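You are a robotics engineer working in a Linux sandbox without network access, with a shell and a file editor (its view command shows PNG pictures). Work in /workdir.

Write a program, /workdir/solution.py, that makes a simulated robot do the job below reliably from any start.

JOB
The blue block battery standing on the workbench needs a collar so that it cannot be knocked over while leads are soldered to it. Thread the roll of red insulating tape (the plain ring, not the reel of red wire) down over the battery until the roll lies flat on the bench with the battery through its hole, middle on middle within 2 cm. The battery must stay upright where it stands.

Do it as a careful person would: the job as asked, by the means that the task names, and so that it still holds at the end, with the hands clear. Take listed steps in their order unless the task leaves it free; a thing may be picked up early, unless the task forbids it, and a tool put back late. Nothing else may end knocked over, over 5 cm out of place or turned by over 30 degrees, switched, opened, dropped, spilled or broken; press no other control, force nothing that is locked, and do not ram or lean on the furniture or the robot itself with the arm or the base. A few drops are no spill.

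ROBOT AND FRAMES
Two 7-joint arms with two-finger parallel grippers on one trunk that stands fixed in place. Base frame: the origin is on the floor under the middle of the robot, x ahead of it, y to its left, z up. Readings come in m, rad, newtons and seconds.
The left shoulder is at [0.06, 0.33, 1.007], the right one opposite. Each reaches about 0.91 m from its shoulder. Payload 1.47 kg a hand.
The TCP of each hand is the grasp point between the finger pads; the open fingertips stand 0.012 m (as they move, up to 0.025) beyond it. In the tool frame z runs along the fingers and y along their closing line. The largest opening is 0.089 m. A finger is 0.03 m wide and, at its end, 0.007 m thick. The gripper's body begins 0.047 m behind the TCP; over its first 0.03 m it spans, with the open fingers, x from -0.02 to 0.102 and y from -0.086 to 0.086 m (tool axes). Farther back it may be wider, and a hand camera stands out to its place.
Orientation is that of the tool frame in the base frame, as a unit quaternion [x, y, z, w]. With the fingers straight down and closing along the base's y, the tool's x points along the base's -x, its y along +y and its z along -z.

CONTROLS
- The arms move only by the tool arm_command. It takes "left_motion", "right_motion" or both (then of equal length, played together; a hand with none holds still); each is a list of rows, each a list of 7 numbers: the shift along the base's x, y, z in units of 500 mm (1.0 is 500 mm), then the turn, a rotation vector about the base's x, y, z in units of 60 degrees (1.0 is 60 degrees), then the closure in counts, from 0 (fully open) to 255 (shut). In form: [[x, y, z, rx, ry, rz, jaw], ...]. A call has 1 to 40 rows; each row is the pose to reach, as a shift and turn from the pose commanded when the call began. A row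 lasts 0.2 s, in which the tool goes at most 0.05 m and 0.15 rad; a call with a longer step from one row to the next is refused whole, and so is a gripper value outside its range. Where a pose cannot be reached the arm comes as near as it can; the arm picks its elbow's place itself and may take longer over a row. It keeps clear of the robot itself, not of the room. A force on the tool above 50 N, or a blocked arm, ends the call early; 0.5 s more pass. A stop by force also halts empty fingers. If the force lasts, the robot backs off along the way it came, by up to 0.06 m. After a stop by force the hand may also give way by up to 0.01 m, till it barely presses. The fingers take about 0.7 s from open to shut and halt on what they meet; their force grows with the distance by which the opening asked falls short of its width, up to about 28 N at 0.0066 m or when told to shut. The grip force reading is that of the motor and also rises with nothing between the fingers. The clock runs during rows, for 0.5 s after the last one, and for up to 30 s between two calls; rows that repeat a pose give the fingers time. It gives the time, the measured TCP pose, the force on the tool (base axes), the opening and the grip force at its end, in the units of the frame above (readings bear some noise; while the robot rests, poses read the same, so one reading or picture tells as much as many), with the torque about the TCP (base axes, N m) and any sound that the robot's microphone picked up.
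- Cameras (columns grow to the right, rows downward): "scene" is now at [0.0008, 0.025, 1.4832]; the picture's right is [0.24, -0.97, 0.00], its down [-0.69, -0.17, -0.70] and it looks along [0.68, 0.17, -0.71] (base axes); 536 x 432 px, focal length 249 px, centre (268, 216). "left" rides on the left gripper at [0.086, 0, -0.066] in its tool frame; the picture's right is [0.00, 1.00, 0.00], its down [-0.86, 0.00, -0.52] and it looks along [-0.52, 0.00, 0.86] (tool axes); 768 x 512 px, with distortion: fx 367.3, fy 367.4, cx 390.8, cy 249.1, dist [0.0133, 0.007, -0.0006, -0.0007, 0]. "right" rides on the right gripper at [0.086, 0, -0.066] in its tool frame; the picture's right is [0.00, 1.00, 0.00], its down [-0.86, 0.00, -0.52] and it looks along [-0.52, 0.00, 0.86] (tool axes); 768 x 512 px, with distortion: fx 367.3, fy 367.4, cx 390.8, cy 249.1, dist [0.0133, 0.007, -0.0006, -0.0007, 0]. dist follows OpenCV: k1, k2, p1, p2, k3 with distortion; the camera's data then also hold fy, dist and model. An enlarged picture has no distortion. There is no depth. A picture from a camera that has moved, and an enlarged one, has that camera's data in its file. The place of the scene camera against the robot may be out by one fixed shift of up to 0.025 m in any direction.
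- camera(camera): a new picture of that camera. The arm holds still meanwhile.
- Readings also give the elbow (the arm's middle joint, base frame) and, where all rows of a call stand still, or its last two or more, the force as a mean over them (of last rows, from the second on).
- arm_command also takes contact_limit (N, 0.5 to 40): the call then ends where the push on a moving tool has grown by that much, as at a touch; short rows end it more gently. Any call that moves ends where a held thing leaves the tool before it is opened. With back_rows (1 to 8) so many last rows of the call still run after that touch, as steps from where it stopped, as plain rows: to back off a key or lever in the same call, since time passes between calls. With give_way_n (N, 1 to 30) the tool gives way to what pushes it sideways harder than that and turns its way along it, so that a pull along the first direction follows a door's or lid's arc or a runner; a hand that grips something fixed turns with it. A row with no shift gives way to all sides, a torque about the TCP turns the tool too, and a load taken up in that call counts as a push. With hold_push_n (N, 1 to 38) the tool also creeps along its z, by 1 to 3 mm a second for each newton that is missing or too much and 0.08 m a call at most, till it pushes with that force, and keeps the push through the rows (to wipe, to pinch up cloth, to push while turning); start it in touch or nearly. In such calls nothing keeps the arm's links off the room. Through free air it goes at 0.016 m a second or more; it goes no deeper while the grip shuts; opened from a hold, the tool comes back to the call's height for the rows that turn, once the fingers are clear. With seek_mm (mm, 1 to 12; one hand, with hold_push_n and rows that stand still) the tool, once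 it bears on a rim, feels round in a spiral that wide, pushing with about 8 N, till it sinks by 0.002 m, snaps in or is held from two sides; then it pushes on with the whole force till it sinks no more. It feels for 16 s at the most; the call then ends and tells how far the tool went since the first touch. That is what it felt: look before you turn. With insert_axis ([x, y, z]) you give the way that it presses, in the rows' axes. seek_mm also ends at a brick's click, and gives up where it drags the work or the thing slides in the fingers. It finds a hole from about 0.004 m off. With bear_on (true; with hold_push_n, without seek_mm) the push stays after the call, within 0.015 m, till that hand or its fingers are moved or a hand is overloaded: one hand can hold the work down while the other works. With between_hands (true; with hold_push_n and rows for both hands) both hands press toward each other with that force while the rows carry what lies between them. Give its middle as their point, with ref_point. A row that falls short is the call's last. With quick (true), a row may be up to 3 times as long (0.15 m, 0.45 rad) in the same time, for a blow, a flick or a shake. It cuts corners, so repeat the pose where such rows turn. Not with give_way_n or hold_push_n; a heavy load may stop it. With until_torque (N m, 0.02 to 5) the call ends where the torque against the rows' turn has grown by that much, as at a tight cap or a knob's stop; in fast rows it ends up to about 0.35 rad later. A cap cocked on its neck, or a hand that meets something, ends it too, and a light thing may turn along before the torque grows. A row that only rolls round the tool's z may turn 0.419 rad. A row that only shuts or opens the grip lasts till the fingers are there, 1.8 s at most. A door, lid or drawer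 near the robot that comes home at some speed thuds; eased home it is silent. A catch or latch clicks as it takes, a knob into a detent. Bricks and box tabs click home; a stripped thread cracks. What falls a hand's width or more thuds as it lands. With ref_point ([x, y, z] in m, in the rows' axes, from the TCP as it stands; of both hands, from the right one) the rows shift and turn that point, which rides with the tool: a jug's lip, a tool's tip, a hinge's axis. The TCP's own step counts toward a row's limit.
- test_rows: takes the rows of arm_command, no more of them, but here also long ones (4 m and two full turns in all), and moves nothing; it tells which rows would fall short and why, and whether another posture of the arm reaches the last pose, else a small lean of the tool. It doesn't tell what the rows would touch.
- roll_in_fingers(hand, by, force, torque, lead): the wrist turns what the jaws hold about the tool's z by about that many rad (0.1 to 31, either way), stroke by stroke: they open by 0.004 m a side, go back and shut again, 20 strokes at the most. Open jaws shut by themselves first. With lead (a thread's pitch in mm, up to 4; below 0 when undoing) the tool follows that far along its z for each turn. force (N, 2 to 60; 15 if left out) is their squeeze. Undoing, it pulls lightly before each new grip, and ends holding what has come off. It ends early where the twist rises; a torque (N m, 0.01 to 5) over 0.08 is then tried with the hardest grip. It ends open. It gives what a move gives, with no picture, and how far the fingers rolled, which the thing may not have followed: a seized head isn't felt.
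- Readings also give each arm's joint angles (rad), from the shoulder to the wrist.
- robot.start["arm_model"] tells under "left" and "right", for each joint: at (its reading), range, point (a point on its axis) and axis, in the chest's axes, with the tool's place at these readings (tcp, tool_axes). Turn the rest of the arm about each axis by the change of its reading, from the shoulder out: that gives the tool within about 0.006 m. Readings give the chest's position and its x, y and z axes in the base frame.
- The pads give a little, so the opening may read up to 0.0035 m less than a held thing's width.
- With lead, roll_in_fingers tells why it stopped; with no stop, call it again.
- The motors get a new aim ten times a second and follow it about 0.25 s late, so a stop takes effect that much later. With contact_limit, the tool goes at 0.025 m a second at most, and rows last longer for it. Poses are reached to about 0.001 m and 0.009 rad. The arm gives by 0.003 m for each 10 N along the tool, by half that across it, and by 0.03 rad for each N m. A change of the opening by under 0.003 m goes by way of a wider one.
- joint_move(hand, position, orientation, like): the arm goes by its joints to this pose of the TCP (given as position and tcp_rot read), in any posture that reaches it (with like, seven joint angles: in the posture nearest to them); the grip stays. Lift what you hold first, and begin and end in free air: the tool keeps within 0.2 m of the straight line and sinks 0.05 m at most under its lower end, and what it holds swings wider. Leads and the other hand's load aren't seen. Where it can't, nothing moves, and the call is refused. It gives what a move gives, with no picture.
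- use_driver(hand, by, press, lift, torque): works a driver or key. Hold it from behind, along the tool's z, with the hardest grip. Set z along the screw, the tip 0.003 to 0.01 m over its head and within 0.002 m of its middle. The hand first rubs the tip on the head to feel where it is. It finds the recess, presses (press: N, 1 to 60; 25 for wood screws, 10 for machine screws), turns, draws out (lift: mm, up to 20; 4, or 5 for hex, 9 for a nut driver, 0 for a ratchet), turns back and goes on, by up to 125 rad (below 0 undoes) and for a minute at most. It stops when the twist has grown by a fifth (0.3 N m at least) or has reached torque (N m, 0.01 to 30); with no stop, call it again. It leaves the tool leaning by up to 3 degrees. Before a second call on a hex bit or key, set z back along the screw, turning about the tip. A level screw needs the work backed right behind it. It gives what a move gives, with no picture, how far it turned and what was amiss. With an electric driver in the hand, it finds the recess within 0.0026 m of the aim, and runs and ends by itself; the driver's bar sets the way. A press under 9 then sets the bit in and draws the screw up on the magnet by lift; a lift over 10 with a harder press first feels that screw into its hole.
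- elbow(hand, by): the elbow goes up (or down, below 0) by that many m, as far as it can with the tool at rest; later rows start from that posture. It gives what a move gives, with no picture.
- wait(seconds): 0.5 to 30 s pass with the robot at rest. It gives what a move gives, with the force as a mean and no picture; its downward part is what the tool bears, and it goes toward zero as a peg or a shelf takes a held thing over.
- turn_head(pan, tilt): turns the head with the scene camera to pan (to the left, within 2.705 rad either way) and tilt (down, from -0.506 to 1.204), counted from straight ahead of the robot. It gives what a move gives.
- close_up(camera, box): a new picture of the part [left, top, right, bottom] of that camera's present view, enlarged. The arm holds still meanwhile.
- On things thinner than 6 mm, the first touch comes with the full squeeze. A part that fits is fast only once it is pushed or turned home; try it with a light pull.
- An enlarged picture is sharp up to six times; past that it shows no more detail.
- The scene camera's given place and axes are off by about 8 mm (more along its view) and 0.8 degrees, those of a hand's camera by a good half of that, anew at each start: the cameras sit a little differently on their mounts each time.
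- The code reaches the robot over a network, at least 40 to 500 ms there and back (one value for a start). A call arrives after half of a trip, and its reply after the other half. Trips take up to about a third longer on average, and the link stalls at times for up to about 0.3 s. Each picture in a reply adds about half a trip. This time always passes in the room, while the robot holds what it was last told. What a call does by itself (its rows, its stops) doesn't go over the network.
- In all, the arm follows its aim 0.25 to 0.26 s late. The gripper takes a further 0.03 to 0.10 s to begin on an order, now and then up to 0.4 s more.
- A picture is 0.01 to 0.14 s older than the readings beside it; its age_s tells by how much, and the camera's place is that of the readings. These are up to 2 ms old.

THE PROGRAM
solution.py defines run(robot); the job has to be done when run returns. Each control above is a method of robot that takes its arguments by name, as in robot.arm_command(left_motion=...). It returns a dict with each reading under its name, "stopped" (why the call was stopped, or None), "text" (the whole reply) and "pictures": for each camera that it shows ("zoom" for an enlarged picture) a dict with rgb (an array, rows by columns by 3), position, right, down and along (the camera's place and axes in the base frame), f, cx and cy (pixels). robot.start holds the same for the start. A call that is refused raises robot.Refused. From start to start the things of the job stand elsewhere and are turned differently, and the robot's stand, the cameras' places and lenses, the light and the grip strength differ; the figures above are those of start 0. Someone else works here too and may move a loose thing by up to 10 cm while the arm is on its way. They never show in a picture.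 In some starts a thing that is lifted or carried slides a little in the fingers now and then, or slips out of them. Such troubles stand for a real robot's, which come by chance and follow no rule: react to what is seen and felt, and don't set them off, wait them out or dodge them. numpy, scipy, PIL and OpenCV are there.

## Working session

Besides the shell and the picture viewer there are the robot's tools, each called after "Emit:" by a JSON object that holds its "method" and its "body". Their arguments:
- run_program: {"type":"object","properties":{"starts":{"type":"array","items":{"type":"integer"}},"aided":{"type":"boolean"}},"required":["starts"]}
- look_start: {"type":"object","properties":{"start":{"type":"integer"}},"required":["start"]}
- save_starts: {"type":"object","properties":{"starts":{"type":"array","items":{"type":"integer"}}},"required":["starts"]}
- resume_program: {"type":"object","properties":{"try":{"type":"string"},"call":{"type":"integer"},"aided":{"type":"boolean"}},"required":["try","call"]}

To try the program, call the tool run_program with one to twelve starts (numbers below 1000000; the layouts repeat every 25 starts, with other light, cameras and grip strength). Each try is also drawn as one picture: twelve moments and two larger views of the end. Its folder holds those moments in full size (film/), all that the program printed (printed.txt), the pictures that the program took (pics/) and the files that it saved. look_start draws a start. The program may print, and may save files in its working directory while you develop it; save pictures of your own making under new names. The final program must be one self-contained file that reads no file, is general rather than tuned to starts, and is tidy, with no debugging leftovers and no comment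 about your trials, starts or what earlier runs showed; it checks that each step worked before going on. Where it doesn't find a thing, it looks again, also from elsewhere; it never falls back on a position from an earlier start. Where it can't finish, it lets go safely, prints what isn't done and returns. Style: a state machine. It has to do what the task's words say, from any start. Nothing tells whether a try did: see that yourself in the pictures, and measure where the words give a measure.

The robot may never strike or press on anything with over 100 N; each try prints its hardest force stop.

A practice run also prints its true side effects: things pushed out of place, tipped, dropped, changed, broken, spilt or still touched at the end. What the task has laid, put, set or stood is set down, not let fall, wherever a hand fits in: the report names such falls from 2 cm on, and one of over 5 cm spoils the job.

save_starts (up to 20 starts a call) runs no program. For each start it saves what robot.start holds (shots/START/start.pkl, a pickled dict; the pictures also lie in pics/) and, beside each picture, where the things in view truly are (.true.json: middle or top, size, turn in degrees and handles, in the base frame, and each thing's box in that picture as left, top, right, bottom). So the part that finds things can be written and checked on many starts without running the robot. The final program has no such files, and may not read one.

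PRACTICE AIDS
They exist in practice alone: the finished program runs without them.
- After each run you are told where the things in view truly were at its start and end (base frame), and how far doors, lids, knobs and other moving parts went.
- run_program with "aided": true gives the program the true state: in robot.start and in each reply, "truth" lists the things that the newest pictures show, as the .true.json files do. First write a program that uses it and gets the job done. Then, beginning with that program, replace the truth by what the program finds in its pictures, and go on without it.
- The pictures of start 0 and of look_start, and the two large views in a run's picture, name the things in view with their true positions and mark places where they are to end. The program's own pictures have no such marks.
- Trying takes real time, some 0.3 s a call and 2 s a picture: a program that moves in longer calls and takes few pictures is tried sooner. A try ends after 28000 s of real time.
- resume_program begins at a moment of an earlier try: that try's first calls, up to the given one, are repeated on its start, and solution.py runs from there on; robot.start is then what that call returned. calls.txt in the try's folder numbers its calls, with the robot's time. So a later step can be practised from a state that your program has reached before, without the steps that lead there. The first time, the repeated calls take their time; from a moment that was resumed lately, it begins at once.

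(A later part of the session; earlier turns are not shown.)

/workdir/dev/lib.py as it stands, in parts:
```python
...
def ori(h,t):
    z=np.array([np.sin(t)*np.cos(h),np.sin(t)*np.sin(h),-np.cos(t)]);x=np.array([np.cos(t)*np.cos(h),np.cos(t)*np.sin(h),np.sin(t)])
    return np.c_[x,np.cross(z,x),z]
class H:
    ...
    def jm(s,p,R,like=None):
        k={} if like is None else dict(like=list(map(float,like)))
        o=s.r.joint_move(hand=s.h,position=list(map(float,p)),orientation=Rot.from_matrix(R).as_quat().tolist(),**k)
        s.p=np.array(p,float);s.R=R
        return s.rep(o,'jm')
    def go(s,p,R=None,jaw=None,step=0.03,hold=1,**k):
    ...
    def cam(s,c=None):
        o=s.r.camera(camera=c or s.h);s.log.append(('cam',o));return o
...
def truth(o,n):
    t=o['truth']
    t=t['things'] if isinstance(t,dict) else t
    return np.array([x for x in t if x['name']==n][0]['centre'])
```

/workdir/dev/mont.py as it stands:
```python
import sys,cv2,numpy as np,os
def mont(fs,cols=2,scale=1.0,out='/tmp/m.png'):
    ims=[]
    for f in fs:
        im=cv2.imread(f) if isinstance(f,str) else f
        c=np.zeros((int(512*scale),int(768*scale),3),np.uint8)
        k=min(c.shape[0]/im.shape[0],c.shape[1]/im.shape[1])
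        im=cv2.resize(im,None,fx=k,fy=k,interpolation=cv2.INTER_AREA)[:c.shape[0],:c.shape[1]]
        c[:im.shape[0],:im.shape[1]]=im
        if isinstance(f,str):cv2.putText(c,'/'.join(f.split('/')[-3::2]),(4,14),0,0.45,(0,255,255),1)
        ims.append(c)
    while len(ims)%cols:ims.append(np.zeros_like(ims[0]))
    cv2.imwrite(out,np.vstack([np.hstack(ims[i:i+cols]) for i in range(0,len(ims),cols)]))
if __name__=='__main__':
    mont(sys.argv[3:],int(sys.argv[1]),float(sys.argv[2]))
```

View /tmp/m.png

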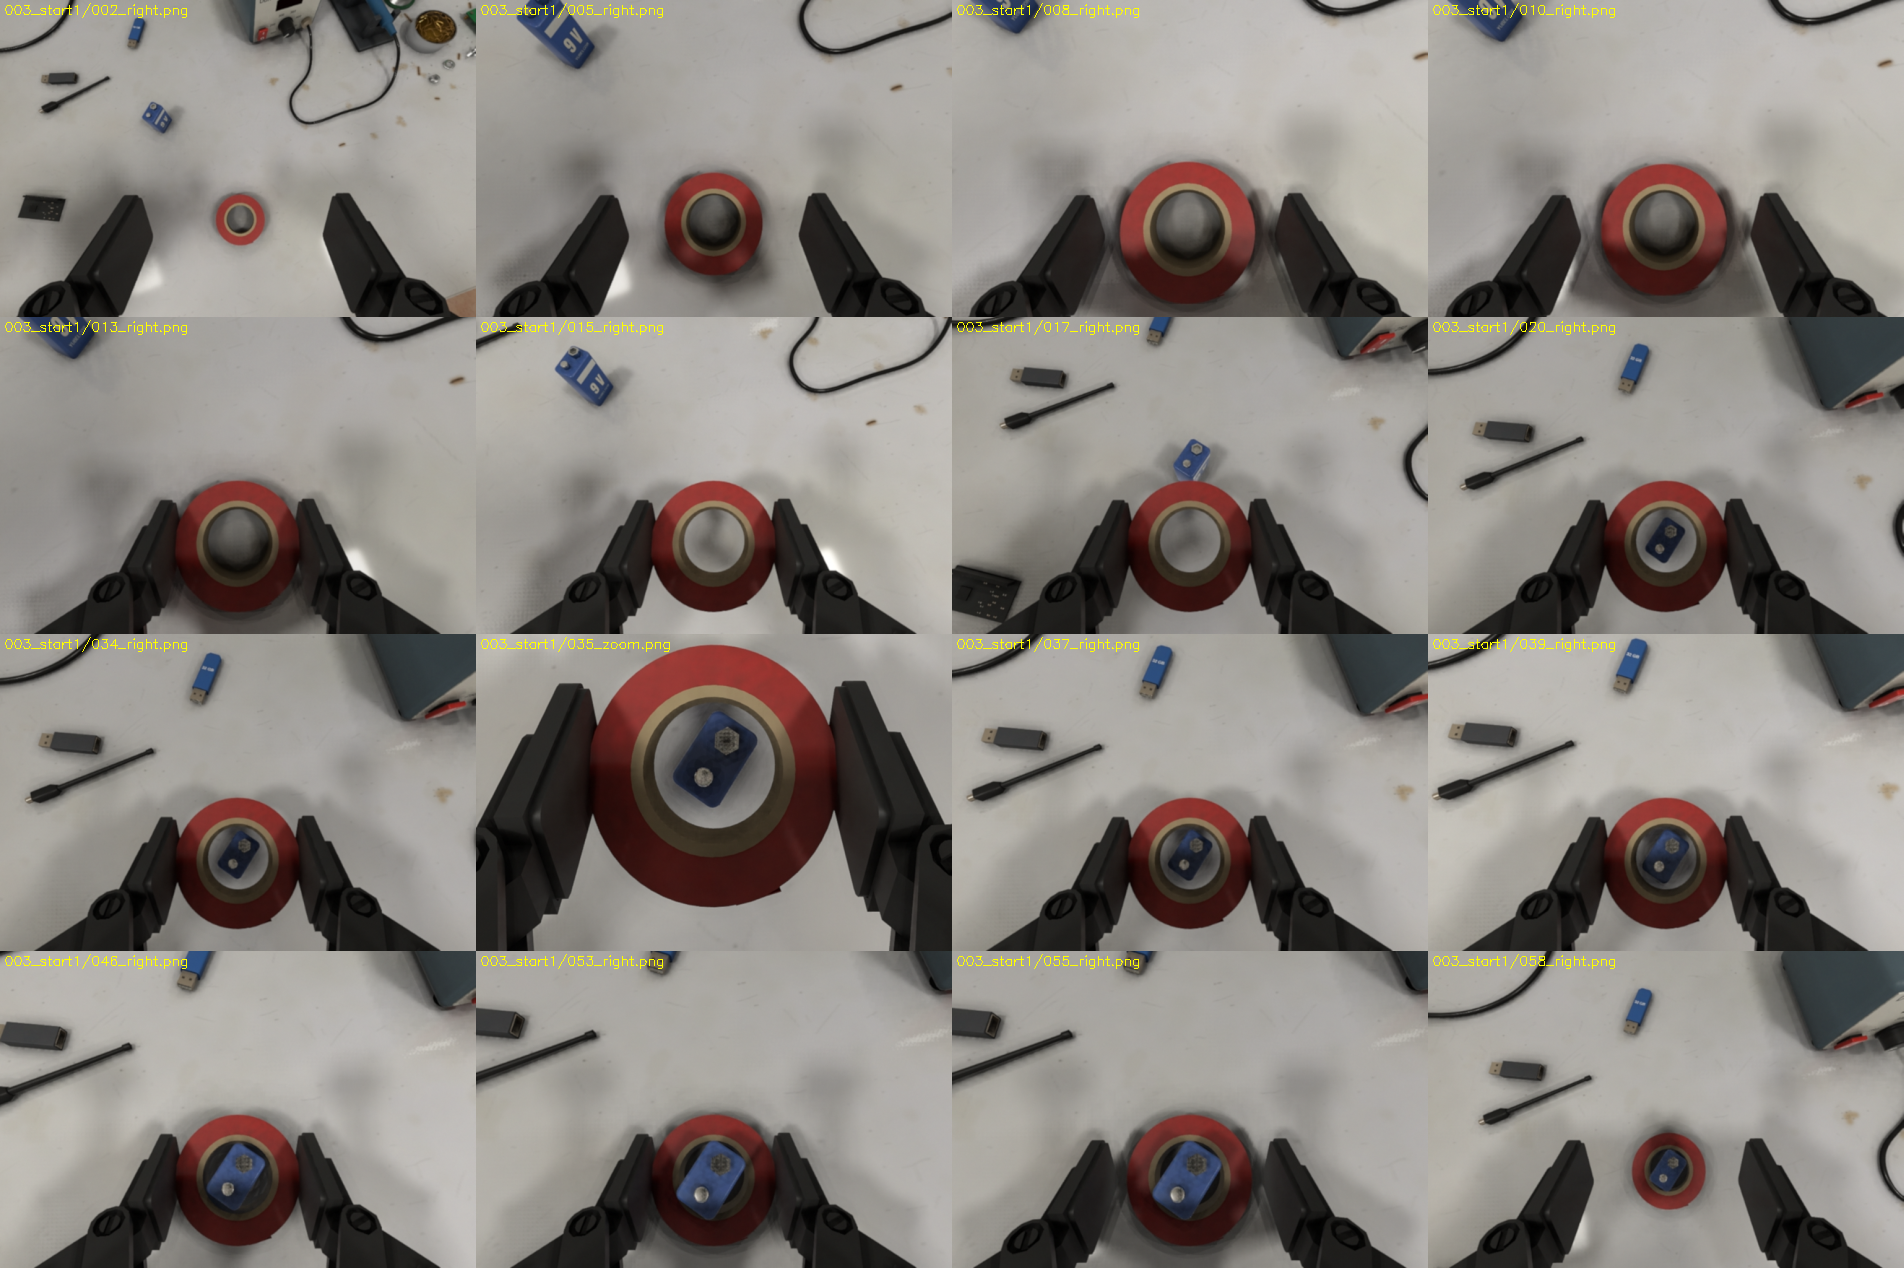

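View /workdir/runs/003_start1/film.png

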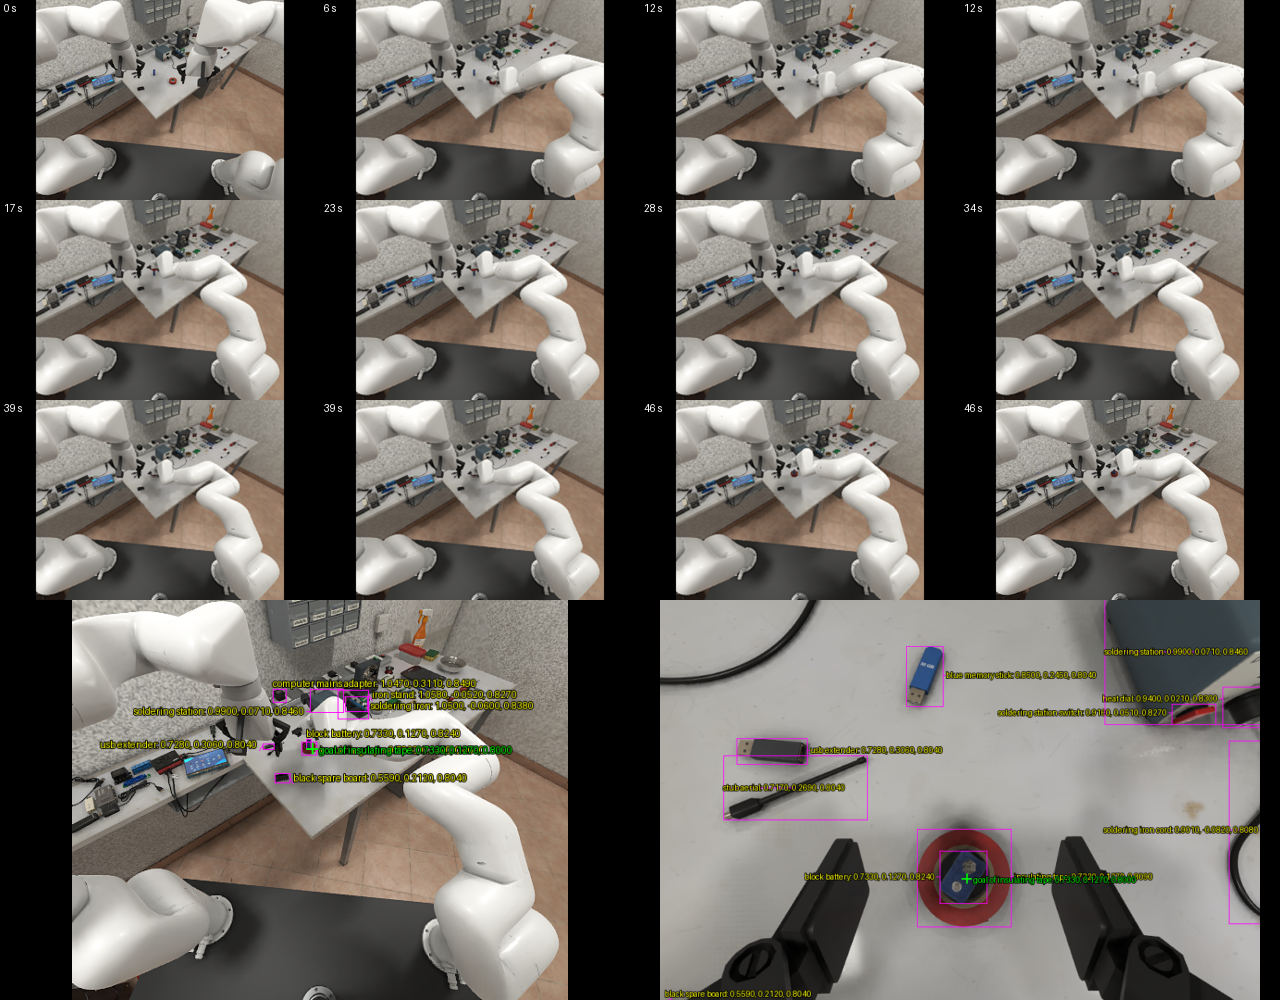

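```bash
cd /workdir; cat > solution.py <<'E'
import sys,os
sys.path.insert(0,'/workdir/dev')
from lib import *
def run(robot):
    T=truth(robot.start,'insulating tape');B=None
    hs={k:H(robot,k) for k in ['left','right']}
    sg={'left':1,'right':-1}
    def ready(k):
        s=sg[k];hd=-s*0.35
        return hs[k].jm([0.52,s*0.22,1.10],ori(hd,np.radians(58)),[hd*(-s),-0.1,0,2.0,0,-0.1,0])
    for k in ['left','right']: ready(k)
    for k in hs:
        o=hs[k].cam()
        try:B=truth(o,'block battery')
        except:pass
    th=np.radians(45)
    for X in [T,B]:
        k=min(hs,key=lambda k:np.hypot(X[0]-0.06,X[1]-0.33*sg[k]));h=hs[k]
        hd=np.arctan2(X[1]-0.33*sg[k],X[0]-0.06);R=ori(hd,th);f=np.array([np.cos(hd),np.sin(hd),0]);l=np.array([-f[1],f[0],0])
        G=np.r_[X[:2],0.8]
        h.go(G-0.09*f+0.035*l+[0,0,0.14],R);h.cam()
        h.go(G-0.09*f-0.035*l+[0,0,0.14],R);h.cam()
        h.go(G-0.035*f+[0,0,0.14],R);h.cam()
        h.go(G-0.004*f+[0,0,0.10],R);h.cam()
        h.go(h.p-0.1*f+[0,0,0.1])
        ready(k)
    pickle.dump({k:hs[k].log for k in hs},open('log.pkl','wb'))
E
```

```text
(no output)
```

Emit:
{"method": "run_program", "body": {"starts": [4,9,7,8,6,11], "aided": true}}

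```text
start 4: the program ran to its end; ended at 35 s after 24 calls; force stops 0; side effects: none; picture: runs/004_start4/film.png
truly, at the start (base frame, m): insulating tape middle [0.839, -0.229, 0.809], turned -137.0 degrees; white workbench top top [1.124, -0.12, 0.8], turned -45.0 degrees; block battery middle [0.837, 0.077, 0.824], turned 0.0 degrees; black spare board middle [0.523, 0.248, 0.804], turned -71.0 degrees
truly, at the end (base frame, m): insulating tape middle [0.839, -0.229, 0.809], turned -137.0 degrees; white workbench top top [1.124, -0.12, 0.8], turned -45.0 degrees; block battery middle [0.837, 0.077, 0.824], turned 0.0 degrees; black spare board middle [0.523, 0.248, 0.804], turned -71.0 degrees; stub aerial middle [0.682, 0.304, 0.804], turned 59.0 degrees; usb extender middle [0.692, 0.342, 0.804], turned 28.0 degrees; blue memory stick middle [0.815, 0.28, 0.804], turned 105.0 degrees
truly, parts that move: heat dial turns from -125 (shut) to 125 (open) degrees: -125 at the start, -125 to -125 on the way, -125 at the end; soldering station switch turns from -10 (shut) to 10 (open) degrees: -10 at the start, -10 to -10 on the way, -10 at the end; bottom left small parts cabinet drawer slides from 0 (shut) to 125 (open) mm: 0 at the start, 0 to 0 on the way, 0 at the end; third left small parts cabinet drawer slides from 0 (shut) to 125 (open) mm: 0 at the start, 0 to 0 on the way, 0 at the end
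jm t 3.0 dp [ 0.1 -0.3 -0.1] dr [-0.0047  0.0013 -0.0021] q [0.356, -0.545, -0.044, 2.644, 0.583, 0.037, -0.616] F [0.3, 0.3, 0.2] w 0.0888 0.1 None []
jm t 6.2 dp [0.5 0.3 0.2] dr [0.0051 0.0041 0.0003] q [0.353, -0.545, -0.044, 2.642, 0.576, 0.038, -0.609] F [0.2, -0.6, -0.3] w 0.0888 0.0 None []
go t 10.2 dp [ 0.4 -0.7 -0.8] dr [0.0002 0.0017 0.0012] q [0.623, 0.497, -0.408, 1.857, 0.787, 0.065, -0.56] F [-1.0, -0.3, -0.1] w 0.0888 0.1 None []
go t 12.6 dp [-0.6 -0.9  0.4] dr [ 0.0003 -0.0002  0.0011] q [0.365, 0.464, -0.241, 1.848, 0.866, 0.084, -0.775] F [-0.2, -0.7, -0.1] w 0.0888 0.1 None []
go t 14.8 dp [-0.1  1.3 -0.3] dr [0.0012 0.0018 0.0038] q [0.476, 0.649, -0.367, 1.604, 0.75, 0.178, -0.553] F [0.1, 0.0, 0.6] w 0.0888 0.1 None []
go t 16.8 dp [-0.   1.2 -1.2] dr [0.0012 0.0018 0.0038] q [0.41, 0.812, -0.312, 1.443, 0.761, 0.169, -0.552] F [-0.3, -0.1, 0.9] w 0.0888 0.1 None []
go t 19.2 dp [-1.3 -0.2 -2. ] dr [ 0.0021 -0.      0.0019] q [0.674, 0.354, -0.541, 1.904, 0.66, 0.175, -0.503] F [0.7, -1.7, 0.3] w 0.0888 0.0 None []
jm t 21.3 dp [ 0.  -0.2 -0.3] dr [-0.0027 -0.0018 -0.0045] q [0.351, -0.545, -0.04, 2.651, 0.546, 0.026, -0.583] F [0.6, -0.9, -0.2] w 0.0888 0.0 None []
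go t 24.5 dp [-0.8  0.7  0.4] dr [-0.0014  0.0024 -0.0011] q [0.74, 0.609, -0.504, 1.676, 1.061, 0.229, -0.85] F [-1.1, -0.4, 0.0] w 0.0888 0.0 None []
go t 26.6 dp [-1.9 -1.5 -0.1] dr [-0.0014  0.0024 -0.0011] q [0.911, 0.634, -0.574, 1.691, 0.962, 0.187, -0.639] F [0.4, -0.4, 0.2] w 0.0888 0.1 None []
go t 28.7 dp [-0.  -0.6 -0.7] dr [-0.0014  0.0024 -0.0011] q [0.768, 0.815, -0.581, 1.403, 0.962, 0.33, -0.618] F [1.0, 0.0, 0.3] w 0.0888 0.0 None []
go t 30.6 dp [ 0.  -1.3 -0.8] dr [-0.0014  0.0024 -0.0011] q [0.688, 0.983, -0.539, 1.213, 0.96, 0.337, -0.578] F [0.1, -0.5, 0.2] w 0.0888 0.1 None []
go t 33.1 dp [1.8 0.6 1.4] dr [-0.0024  0.0007  0.0009] q [0.956, 0.52, -0.712, 1.719, 0.876, 0.305, -0.614] F [0.6, -0.7, 0.8] w 0.0888 0.1 None []
jm t 35.3 dp [-0.4 -0.5  0.4] dr [ 0.0002  0.0032 -0.0018] q [0.349, -0.546, -0.04, 2.646, 0.569, 0.04, -0.607] F [-1.1, 0.4, -0.3] w 0.0888 0.0 None []

start 9: the program ran to its end; ended at 28 s after 24 calls; force stops 0; side effects: none; picture: runs/004_start9/film.png
truly, at the start (base frame, m): insulating tape middle [0.811, 0.048, 0.809], turned -38.0 degrees; white workbench top top [1.16, -0.155, 0.8], turned -45.0 degrees; block battery middle [0.727, 0.026, 0.824], turned 0.0 degrees; black spare board middle [0.559, 0.212, 0.804], turned -71.0 degrees
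truly, at the end (base frame, m): insulating tape middle [0.811, 0.048, 0.809], turned -38.0 degrees; white workbench top top [1.16, -0.155, 0.8], turned -45.0 degrees; block battery middle [0.727, 0.026, 0.824], turned 0.0 degrees; black spare board middle [0.559, 0.212, 0.804], turned -71.0 degrees; stub aerial middle [0.717, 0.269, 0.804], turned 59.0 degrees; usb extender middle [0.728, 0.306, 0.804], turned 28.0 degrees; large video plug middle [0.695, 0.466, 0.806], turned 32.0 degrees; blue memory stick middle [0.85, 0.245, 0.804], turned 105.0 degrees
truly, parts that move: soldering station switch turns from -10 (shut) to 10 (open) degrees: -10 at the start, -10 to -10 on the way, -10 at the end; heat dial turns from -125 (shut) to 125 (open) degrees: -125 at the start, -125 to -125 on the way, -125 at the end
jm t 2.9 dp [ 0.5  0.4 -0.2] dr [ 0.0023  0.0046 -0.001 ] q [0.335, -0.543, -0.026, 2.641, 0.6, 0.044, -0.632] F [0.1, 0.6, 0.2] w 0.0888 0.0 None []
jm t 5.8 dp [-0.1 -0.2 -0.1] dr [0.0029 0.001  0.0012] q [0.358, -0.545, -0.047, 2.648, 0.571, 0.03, -0.606] F [-0.2, 0.2, -0.6] w 0.0887 0.1 None []
go t 8.9 dp [ 0.5 -0.1 -0.5] dr [-0.001   0.0012 -0.0005] q [0.789, 0.565, -0.487, 1.738, 1.08, 0.195, -0.885] F [0.3, 0.1, 0.2] w 0.0888 0.0 None []
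go t 10.4 dp [-1.2 -1.  -0.6] dr [-0.001   0.0012 -0.0005] q [0.969, 0.588, -0.562, 1.759, 0.972, 0.15, -0.665] F [-0.9, 1.0, 0.1] w 0.0888 0.0 None []
go t 11.9 dp [-1.7 -0.1 -0.4] dr [-0.001   0.0012 -0.0005] q [0.836, 0.754, -0.569, 1.496, 0.977, 0.288, -0.656] F [0.2, 0.0, 0.1] w 0.0888 0.1 None []
go t 13.2 dp [-0.3 -0.4 -0.7] dr [-0.001   0.0012 -0.0005] q [0.752, 0.92, -0.517, 1.314, 0.986, 0.29, -0.632] F [0.1, -0.1, -0.2] w 0.0888 0.1 None []
go t 15.0 dp [-0.  -0.4 -0.3] dr [0.     0.001  0.0021] q [1.031, 0.464, -0.714, 1.799, 0.864, 0.264, -0.621] F [-0.1, 0.1, -0.2] w 0.0888 0.1 None []
jm t 16.9 dp [-0.1  0.1  0.4] dr [ 0.0004 -0.0014 -0.0035] q [0.356, -0.546, -0.045, 2.648, 0.571, 0.031, -0.611] F [1.0, 0.3, 0.5] w 0.0888 0.0 None []
go t 19.6 dp [-0.5 -0.6 -2.1] dr [-0.      0.002   0.0019] q [0.948, 0.367, -0.504, 2.0, 1.269, 0.096, -1.114] F [0.7, -0.5, 0.6] w 0.0888 0.0 None []
go t 21.1 dp [-0.2  0.2 -0.5] dr [-0.      0.002   0.0019] q [1.147, 0.389, -0.581, 2.028, 1.098, 0.031, -0.827] F [-0.3, 0.5, 1.2] w 0.0888 0.0 None []
go t 22.6 dp [-0.2  0.5 -1.2] dr [-0.      0.002   0.0019] q [1.012, 0.548, -0.581, 1.803, 1.124, 0.169, -0.86] F [0.4, -0.6, 0.1] w 0.0888 0.0 None []
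go t 23.8 dp [ 0.6  0.4 -1.1] dr [-0.      0.002   0.0019] q [0.901, 0.7, -0.48, 1.651, 1.196, 0.159, -0.909] F [-0.1, -0.1, -0.8] w 0.0888 0.0 None []
go t 25.7 dp [-0.6 -0.3 -1.4] dr [-0.0004  0.0002  0.0021] q [1.332, 0.241, -0.867, 2.101, 0.768, 0.133, -0.597] F [-0.1, 0.0, 0.8] w 0.0888 0.1 None []
jm t 27.6 dp [0.  0.3 0.7] dr [0.0007 0.0013 0.001 ] q [0.346, -0.546, -0.038, 2.646, 0.564, 0.038, -0.6] F [0.5, -0.4, 0.9] w 0.0888 0.0 None []

start 7: the program ran to its end; ended at 31 s after 24 calls; force stops 0; side effects: none; picture: runs/004_start7/film.png
truly, at the start (base frame, m): insulating tape middle [0.824, -0.026, 0.809], turned -154.0 degrees; white workbench top top [1.16, -0.226, 0.8], turned -45.0 degrees; block battery middle [0.675, 0.06, 0.824], turned 0.0 degrees; black spare board middle [0.559, 0.142, 0.804], turned -71.0 degrees
truly, at the end (base frame, m): insulating tape middle [0.824, -0.026, 0.809], turned -154.0 degrees; white workbench top top [1.16, -0.226, 0.8], turned -45.0 degrees; block battery middle [0.675, 0.06, 0.824], turned 0.0 degrees; black spare board middle [0.559, 0.142, 0.804], turned -71.0 degrees; stub aerial middle [0.717, 0.198, 0.804], turned 59.0 degrees; usb extender middle [0.728, 0.235, 0.804], turned 28.0 degrees; touch lead micro plug middle [0.674, 0.393, 0.807], turned 32.0 degrees; large video plug middle [0.695, 0.395, 0.806], turned 32.0 degrees; touch display middle [0.608, 0.456, 0.808], turned 32.0 degrees; touch lead middle [0.68, 0.449, 0.805]; blue memory stick middle [0.85, 0.174, 0.804], turned 105.0 degrees
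truly, parts that move: soldering station switch turns from -10 (shut) to 10 (open) degrees: -10 at the start, -10 to -10 on the way, -10 at the end; heat dial turns from -125 (shut) to 125 (open) degrees: -125 at the start, -125 to -125 on the way, -125 at the end
jm t 3.0 dp [0.4 0.4 0.4] dr [-0.0022  0.0008  0.0015] q [0.346, -0.543, -0.035, 2.646, 0.578, 0.033, -0.609] F [-0.9, -0.6, 0.0] w 0.0887 0.0 None []
jm t 5.8 dp [-0.1 -0.1 -0.1] dr [0.0029 0.001  0.0012] q [0.34, -0.545, -0.026, 2.644, 0.604, 0.037, -0.63] F [-0.9, 0.0, 1.0] w 0.0888 0.0 None []
go t 9.0 dp [-1.2 -0.1 -0.6] dr [ 0.0018 -0.0021 -0.0035] q [0.576, 0.552, -0.154, 1.756, 0.133, 0.056, -0.024] F [-0.6, -0.2, 0.3] w 0.0888 0.1 None []
go t 10.7 dp [-0.2  0.4  0.7] dr [ 0.0018 -0.0021 -0.0035] q [0.311, 0.546, 0.038, 1.747, 0.162, 0.061, -0.197] F [0.1, -0.7, -0.1] w 0.0888 0.1 None []
go t 12.3 dp [-0.8  0.  -0.8] dr [ 0.0018 -0.0021 -0.0035] q [0.438, 0.723, -0.066, 1.459, 0.129, 0.175, -0.086] F [-0.7, -0.3, 0.4] w 0.0888 0.1 None []
go t 13.6 dp [-0.8  1.4 -0.7] dr [ 0.0018 -0.0021 -0.0035] q [0.429, 0.904, -0.063, 1.262, 0.126, 0.19, -0.077] F [0.6, 0.1, -0.5] w 0.0888 0.1 None []
go t 15.5 dp [-0.8 -0.9 -1.1] dr [ 0.0018 -0.0021 -0.0035] q [0.461, 0.412, -0.084, 1.778, 0.112, 0.164, -0.079] F [0.2, -0.6, 1.0] w 0.0888 0.1 None []
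jm t 17.4 dp [ 0.  -0.4  0.3] dr [0.0029 0.001  0.0012] q [0.353, -0.545, -0.044, 2.646, 0.576, 0.035, -0.611] F [0.3, -0.5, 1.0] w 0.0888 0.0 None []
go t 20.1 dp [ 0.6 -0.5 -0.1] dr [-0.0005 -0.0036 -0.0028] q [3.012, -0.15, -2.599, 2.367, 0.335, -0.154, -0.393] F [0.0, 0.2, 0.2] w 0.0887 0.1 None []
go t 23.6 dp [-0.4  2.  -0.3] dr [ 0.0029 -0.0016  0.0007] q [2.367, -0.379, -1.941, 2.192, -1.606, 0.241, 1.344] F [0.1, -0.3, 0.0] w 0.0887 0.1 None []
go t 25.1 dp [ 0.2  0.8 -1. ] dr [0.0016 0.0013 0.0002] q [2.489, -0.579, -2.047, 2.004, -1.545, 0.321, 1.138] F [0.0, -0.5, -0.2] w 0.0887 0.0 None []
go t 26.4 dp [-0.8 -0.  -0.3] dr [0.0027 0.0011 0.0028] q [2.623, -0.737, -2.143, 1.878, -1.695, 0.368, 1.208] F [-0.4, -0.3, -0.3] w 0.0887 0.0 None []
go t 28.3 dp [0.4 0.9 0.2] dr [ 0.0021 -0.0015  0.0025] q [1.869, -0.34, -1.494, 2.267, -1.173, 0.237, 0.897] F [-0.7, -0.2, 0.2] w 0.0887 0.0 None []
jm t 31.0 dp [ 0.   0.1 -0.1] dr [ 0.0002  0.0022 -0.0065] q [0.358, -0.546, -0.049, 2.646, 0.574, 0.037, -0.614] F [0.2, 0.2, -1.0] w 0.0887 0.1 None []

start 8: the program ran to its end; ended at 29 s after 24 calls; force stops 0; side effects: none; picture: runs/004_start8/film.png
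truly, at the start (base frame, m): insulating tape middle [0.636, -0.01, 0.809], turned -125.0 degrees; white workbench top top [1.23, -0.155, 0.8], turned -45.0 degrees; block battery middle [0.73, 0.233, 0.824], turned 0.0 degrees; black spare board middle [0.629, 0.212, 0.804], turned -71.0 degrees
truly, at the end (base frame, m): insulating tape middle [0.636, -0.01, 0.809], turned -125.0 degrees; white workbench top top [1.23, -0.155, 0.8], turned -45.0 degrees; block battery middle [0.73, 0.233, 0.824], turned 0.0 degrees; black spare board middle [0.629, 0.212, 0.804], turned -71.0 degrees; stub aerial middle [0.788, 0.269, 0.804], turned 59.0 degrees; usb extender middle [0.798, 0.306, 0.804], turned 28.0 degrees; touch lead micro plug middle [0.745, 0.464, 0.807], turned 32.0 degrees
truly, parts that move: soldering station switch turns from -10 (shut) to 10 (open) degrees: -10 at the start, -10 to -10 on the way, -10 at the end; heat dial turns from -125 (shut) to 125 (open) degrees: -125 at the start, -125 to -125 on the way, -125 at the end
jm t 2.8 dp [-0.2  0.5 -0.1] dr [ 0.0015  0.0002 -0.001 ] q [0.358, -0.546, -0.049, 2.649, 0.565, 0.031, -0.606] F [-0.4, -0.3, -0.3] w 0.0888 0.1 None []
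jm t 7.0 dp [-0.5 -0.2 -0.6] dr [ 0.0023 -0.0009  0.0027] q [0.384, -0.55, -0.08, 2.658, 0.51, 0.021, -0.562] F [0.7, -1.5, 0.3] w 0.0884 0.1 None []
go t 10.6 dp [ 1.7 -0.4 -0.1] dr [ 0.0019 -0.0035  0.0033] q [1.124, 0.117, -0.483, 2.41, 0.36, -0.162, -0.223] F [-0.2, 0.1, 0.1] w 0.0884 0.1 None []
go t 12.1 dp [ 1.  -1.   0.9] dr [-0.0022 -0.0038 -0.003 ] q [-0.166, 0.112, 0.585, 2.424, -0.103, -0.159, -0.007] F [-0.4, -0.7, -0.4] w 0.0884 0.0 None []
go t 13.6 dp [ 0.1 -0.9  0.7] dr [-0.0005  0.0012  0.0002] q [0.49, 0.237, 0.01, 2.225, -0.024, -0.105, 0.017] F [-0.4, 0.3, 0.1] w 0.0884 0.2 None []
go t 14.8 dp [ 1.7 -2.   0.4] dr [-0.0005  0.0012  0.0002] q [0.49, 0.41, 0.009, 2.11, -0.024, -0.164, 0.016] F [-0.9, 0.9, 1.5] w 0.0884 0.0 None []
go t 16.7 dp [ 1.6 -1.2 -0.4] dr [-0.0003  0.0005  0.0007] q [0.506, -0.084, 0.0, 2.424, 0.023, 0.016, -0.023] F [-0.1, -0.7, 0.5] w 0.0884 0.0 None []
jm t 18.3 dp [-0.5 -0.2  0. ] dr [-0.0042 -0.0003  0.0018] q [0.353, -0.546, -0.044, 2.649, 0.557, 0.03, -0.597] F [-0.4, 0.5, -0.5] w 0.0884 0.0 None []
go t 20.8 dp [-0.2 -0.8 -0.3] dr [-0.0025 -0.0026 -0.0023] q [1.183, 0.316, -1.03, 2.171, 1.564, 0.169, -1.347] F [0.8, -0.2, 0.4] w 0.0888 0.0 None []
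go t 22.2 dp [-0.7  0.2 -0.2] dr [-0.0025 -0.0026 -0.0023] q [1.325, 0.342, -1.011, 2.176, 1.485, 0.07, -1.143] F [-0.4, 0.1, 0.2] w 0.0888 0.1 None []
go t 23.7 dp [ 0.7 -0.  -2.8] dr [-0.0025 -0.0026 -0.0023] q [1.096, 0.522, -0.951, 1.983, 1.489, 0.246, -1.134] F [-0.2, 0.6, 1.1] w 0.0888 0.2 None []
go t 25.0 dp [ 0.3 -0.2 -1. ] dr [-0.0025 -0.0026 -0.0023] q [0.986, 0.689, -0.88, 1.85, 1.642, 0.297, -1.211] F [-0.4, 0.0, -0.2] w 0.0888 0.0 None []
go t 26.9 dp [ 0.4 -0.1  1.9] dr [-0.0025 -0.0026 -0.0023] q [1.808, 0.25, -1.609, 2.269, 1.021, 0.164, -0.798] F [-0.8, -0.6, 1.3] w 0.0888 0.1 None []
jm t 29.5 dp [-0.1  0.1  0.4] dr [-0.0001 -0.0041 -0.0036] q [0.358, -0.545, -0.045, 2.648, 0.578, 0.026, -0.616] F [0.6, -0.4, -0.7] w 0.0888 0.1 None []

start 6: the program ran to its end; ended at 29 s after 24 calls; force stops 0; side effects: none; picture: runs/004_start6/film.png
truly, at the start (base frame, m): insulating tape middle [0.851, -0.212, 0.809], turned 77.0 degrees; white workbench top top [1.195, -0.12, 0.8], turned -45.0 degrees; block battery middle [0.735, 0.08, 0.824], turned 0.0 degrees; black spare board middle [0.594, 0.248, 0.804], turned -71.0 degrees
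truly, at the end (base frame, m): insulating tape middle [0.851, -0.212, 0.809], turned 77.0 degrees; white workbench top top [1.195, -0.12, 0.8], turned -45.0 degrees; block battery middle [0.735, 0.08, 0.824], turned 0.0 degrees; black spare board middle [0.594, 0.248, 0.804], turned -71.0 degrees; stub aerial middle [0.753, 0.304, 0.804], turned 59.0 degrees; usb extender middle [0.763, 0.342, 0.804], turned 28.0 degrees
truly, parts that move: heat dial turns from -125 (shut) to 125 (open) degrees: -125 at the start, -125 to -125 on the way, -125 at the end; soldering station switch turns from -10 (shut) to 10 (open) degrees: -10 at the start, -10 to -10 on the way, -10 at the end
jm t 2.9 dp [ 0.2 -0.1  0.8] dr [-0.001  -0.0039 -0.0019] q [0.353, -0.545, -0.04, 2.646, 0.583, 0.03, -0.618] F [0.0, -0.3, -0.1] w 0.0888 0.0 None []
jm t 5.7 dp [-0.2 -0.2  0.1] dr [0.0042 0.004  0.002 ] q [0.353, -0.546, -0.042, 2.644, 0.579, 0.04, -0.613] F [0.2, -0.2, 0.0] w 0.0886 0.1 None []
go t 8.9 dp [-0.5 -1.  -1. ] dr [-0.0041  0.0014 -0.0024] q [0.607, 0.531, -0.389, 1.808, 0.698, 0.077, -0.478] F [0.7, -0.1, -0.7] w 0.0886 0.0 None []
go t 10.5 dp [ 0.1 -2.   1.1] dr [-0.0047 -0.0013 -0.0005] q [0.349, 0.501, -0.218, 1.798, 0.759, 0.093, -0.679] F [-0.6, 0.2, -0.2] w 0.0886 0.1 None []
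go t 12.1 dp [ 0.7  0.5 -0. ] dr [-0.0041  0.0014 -0.0024] q [0.459, 0.691, -0.344, 1.536, 0.661, 0.195, -0.471] F [-0.4, 0.0, 0.7] w 0.0886 0.1 None []
go t 13.5 dp [-0.7  0.5  0. ] dr [-0.0039 -0.0012 -0.0024] q [0.403, 0.852, -0.3, 1.374, 0.665, 0.19, -0.461] F [0.3, 0.3, -0.6] w 0.0886 0.0 None []
go t 15.6 dp [ 1.1 -1.   0.1] dr [-0.0039 -0.0012 -0.0024] q [0.628, 0.396, -0.49, 1.836, 0.6, 0.194, -0.447] F [0.4, -0.1, -0.7] w 0.0886 0.0 None []
jm t 17.4 dp [-0.8  0.1 -0.3] dr [ 0.0029  0.002  -0.0035] q [0.354, -0.548, -0.045, 2.651, 0.552, 0.031, -0.585] F [0.3, -0.6, 0.1] w 0.0886 0.0 None []
go t 19.9 dp [-1.  -0.3  0.7] dr [ 0.0026 -0.0014  0.001 ] q [1.023, 0.351, -0.658, 2.042, 1.347, 0.12, -1.169] F [-0.8, -0.6, 0.9] w 0.0888 0.1 None []
go t 21.5 dp [ 1.8  0.4 -0. ] dr [0.0012 0.0015 0.0005] q [1.178, 0.38, -0.681, 2.054, 1.206, 0.045, -0.915] F [-0.2, 0.1, -0.7] w 0.0888 0.0 None []
go t 23.1 dp [0.5 0.  0.3] dr [ 0.     -0.0009  0.0021] q [1.037, 0.539, -0.682, 1.841, 1.223, 0.192, -0.93] F [-0.3, 0.6, 1.1] w 0.0888 0.0 None []
go t 24.6 dp [ 0.4 -0.6  0.1] dr [ 0.0008 -0.001   0.0003] q [0.916, 0.688, -0.574, 1.695, 1.323, 0.185, -1.0] F [0.8, -0.6, 0.5] w 0.0888 0.0 None []
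go t 26.6 dp [-0.6 -0.5  0.8] dr [ 0.     -0.0009  0.0021] q [1.445, 0.23, -1.049, 2.142, 0.82, 0.14, -0.637] F [0.0, 0.7, 0.3] w 0.0888 0.0 None []
jm t 28.6 dp [-0.7  0.3  0. ] dr [ 0.0007 -0.0032  0.0037] q [0.361, -0.548, -0.052, 2.655, 0.532, 0.021, -0.574] F [0.0, 0.7, 0.1] w 0.0888 0.1 None []

start 11: the program ran to its end; ended at 30 s after 24 calls; force stops 0; side effects: none; picture: runs/004_start11/film.png
truly, at the start (base frame, m): insulating tape middle [0.65, 0.0, 0.809], turned -78.0 degrees; white workbench top top [1.16, -0.155, 0.8], turned -45.0 degrees; block battery middle [0.61, 0.135, 0.824], turned 0.0 degrees; black spare board middle [0.559, 0.212, 0.804], turned -71.0 degrees; stub aerial middle [0.717, 0.269, 0.804], turned 59.0 degrees; touch display middle [0.608, 0.526, 0.808], turned 32.0 degrees; touch lead micro plug middle [0.674, 0.464, 0.807], turned 32.0 degrees; usb extender middle [0.728, 0.306, 0.804], turned 28.0 degrees; large video plug middle [0.695, 0.466, 0.806], turned 32.0 degrees; touch lead middle [0.68, 0.519, 0.805]; cable label middle [0.522, 0.63, 0.807], turned 26.0 degrees; small video plug middle [0.544, 0.658, 0.811], turned -43.0 degrees; usb card reader middle [0.617, 0.636, 0.819], turned 47.0 degrees; touch lead usb plug middle [0.618, 0.635, 0.81], turned 47.0 degrees; computer power plug middle [0.533, 0.668, 0.811], turned -43.0 degrees; video lead middle [0.716, 0.49, 0.747]
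truly, at the end (base frame, m): insulating tape middle [0.65, 0.0, 0.809], turned -78.0 degrees; white workbench top top [1.16, -0.155, 0.8], turned -45.0 degrees; block battery middle [0.61, 0.135, 0.824], turned 0.0 degrees; black spare board middle [0.559, 0.212, 0.804], turned -71.0 degrees; stub aerial middle [0.717, 0.269, 0.804], turned 59.0 degrees; usb extender middle [0.728, 0.306, 0.804], turned 28.0 degrees; touch lead micro plug middle [0.674, 0.464, 0.807], turned 32.0 degrees; large video plug middle [0.695, 0.466, 0.806], turned 32.0 degrees; blue memory stick middle [0.85, 0.245, 0.804], turned 105.0 degrees; touch lead middle [0.68, 0.519, 0.805]
truly, parts that move: soldering station switch turns from -10 (shut) to 10 (open) degrees: -10 at the start, -10 to -10 on the way, -10 at the end; heat dial turns from -125 (shut) to 125 (open) degrees: -125 at the start, -125 to -125 on the way, -125 at the end
jm t 4.5 dp [-0.2 -0.2 -0.4] dr [0.0007 0.0013 0.001 ] q [0.358, -0.545, -0.052, 2.651, 0.532, 0.03, -0.572] F [0.2, 0.4, 0.0] w 0.0888 0.2 None []
jm t 7.4 dp [0.2 0.  0. ] dr [0.0032 0.0038 0.0037] q [0.354, -0.545, -0.044, 2.644, 0.59, 0.037, -0.625] F [-0.2, 0.2, 0.2] w 0.0888 0.0 None []
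go t 10.3 dp [-1.2 -0.6 -0.4] dr [-0.0019 -0.0035 -0.0004] q [1.281, 0.222, -0.717, 2.18, 1.485, 0.056, -1.335] F [-1.0, 0.0, 0.5] w 0.0888 0.0 None []
go t 11.9 dp [ 0.2 -1.7  1.3] dr [-0.0019 -0.0035 -0.0004] q [1.436, 0.244, -0.717, 2.204, 1.283, -0.045, -1.011] F [0.1, 0.6, 0.0] w 0.0888 0.1 None []
go t 13.5 dp [-0.5 -0.5 -0.4] dr [0.0011 0.0003 0.0004] q [1.288, 0.415, -0.723, 2.005, 1.325, 0.126, -1.061] F [-0.4, -0.1, 0.1] w 0.0888 0.1 None []
go t 14.9 dp [-1.1 -1.  -2.3] dr [-0.0007  0.0008 -0.0004] q [1.15, 0.576, -0.599, 1.855, 1.52, 0.14, -1.215] F [-0.6, 0.2, 0.4] w 0.0888 0.1 None []
go t 17.2 dp [-1.4  1.4 -1.5] dr [-0.0007  0.0008 -0.0004] q [2.295, 0.145, -1.712, 2.321, 0.756, 0.077, -0.604] F [-0.2, 0.5, -0.3] w 0.0888 0.1 None []
jm t 20.2 dp [0.1 0.3 0.2] dr [-0.0007  0.0034 -0.0001] q [0.351, -0.545, -0.044, 2.644, 0.565, 0.038, -0.602] F [0.6, 0.9, 0.3] w 0.0888 0.1 None []
go t 22.3 dp [-0.3  0.3  1.6] dr [ 0.0038 -0.0019  0.0054] q [0.969, -0.164, -0.579, 2.656, 0.579, -0.199, -0.595] F [0.3, 0.2, -0.1] w 0.0888 0.1 None []
go t 23.9 dp [-0.7  1.1 -1.3] dr [-0.0006 -0.0038 -0.0007] q [0.613, -0.084, 0.04, 2.58, 1.084, -0.248, -0.845] F [-0.8, -0.8, -0.3] w 0.0888 0.0 None []
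go t 25.6 dp [-0.5  2.1 -1.2] dr [0.007  0.0013 0.0041] q [0.183, 0.037, 0.25, 2.485, 0.461, -0.18, -0.396] F [0.0, 0.0, 0.4] w 0.0888 0.0 None []
go t 27.0 dp [-0.1  1.7 -0.1] dr [0.007  0.0013 0.0041] q [0.164, 0.23, 0.269, 2.388, 0.417, -0.276, -0.386] F [0.9, 0.3, 0.2] w 0.0888 0.0 None []
go t 29.0 dp [-0.3  1.  -0.9] dr [ 0.0059 -0.0004  0.006 ] q [0.269, -0.349, 0.093, 2.679, 0.115, 0.028, -0.082] F [0.7, -0.1, 0.5] w 0.0888 0.1 None []
jm t 30.4 dp [-0.1  0.5 -0.1] dr [-0.001  -0.0039 -0.0019] q [0.368, -0.546, -0.058, 2.649, 0.564, 0.026, -0.607] F [-0.1, -0.1, -0.3] w 0.0888 0.0 None []
```

```bash
cd /workdir; ls runs/004_start4/pics | grep png | tr '\n' ' '; python3 dev/mont.py 3 0.85 $(ls runs/004_start4/pics/*.png | tail -n +4 | sed -n '1,3p;5,10p')
```

```text
000_left.png 000_right.png 000_scene.png 004_left.png 005_right.png 007_right.png 010_right.png 012_right.png 014_right.png 020_left.png 022_left.png 024_left.png 027_left.png 
```

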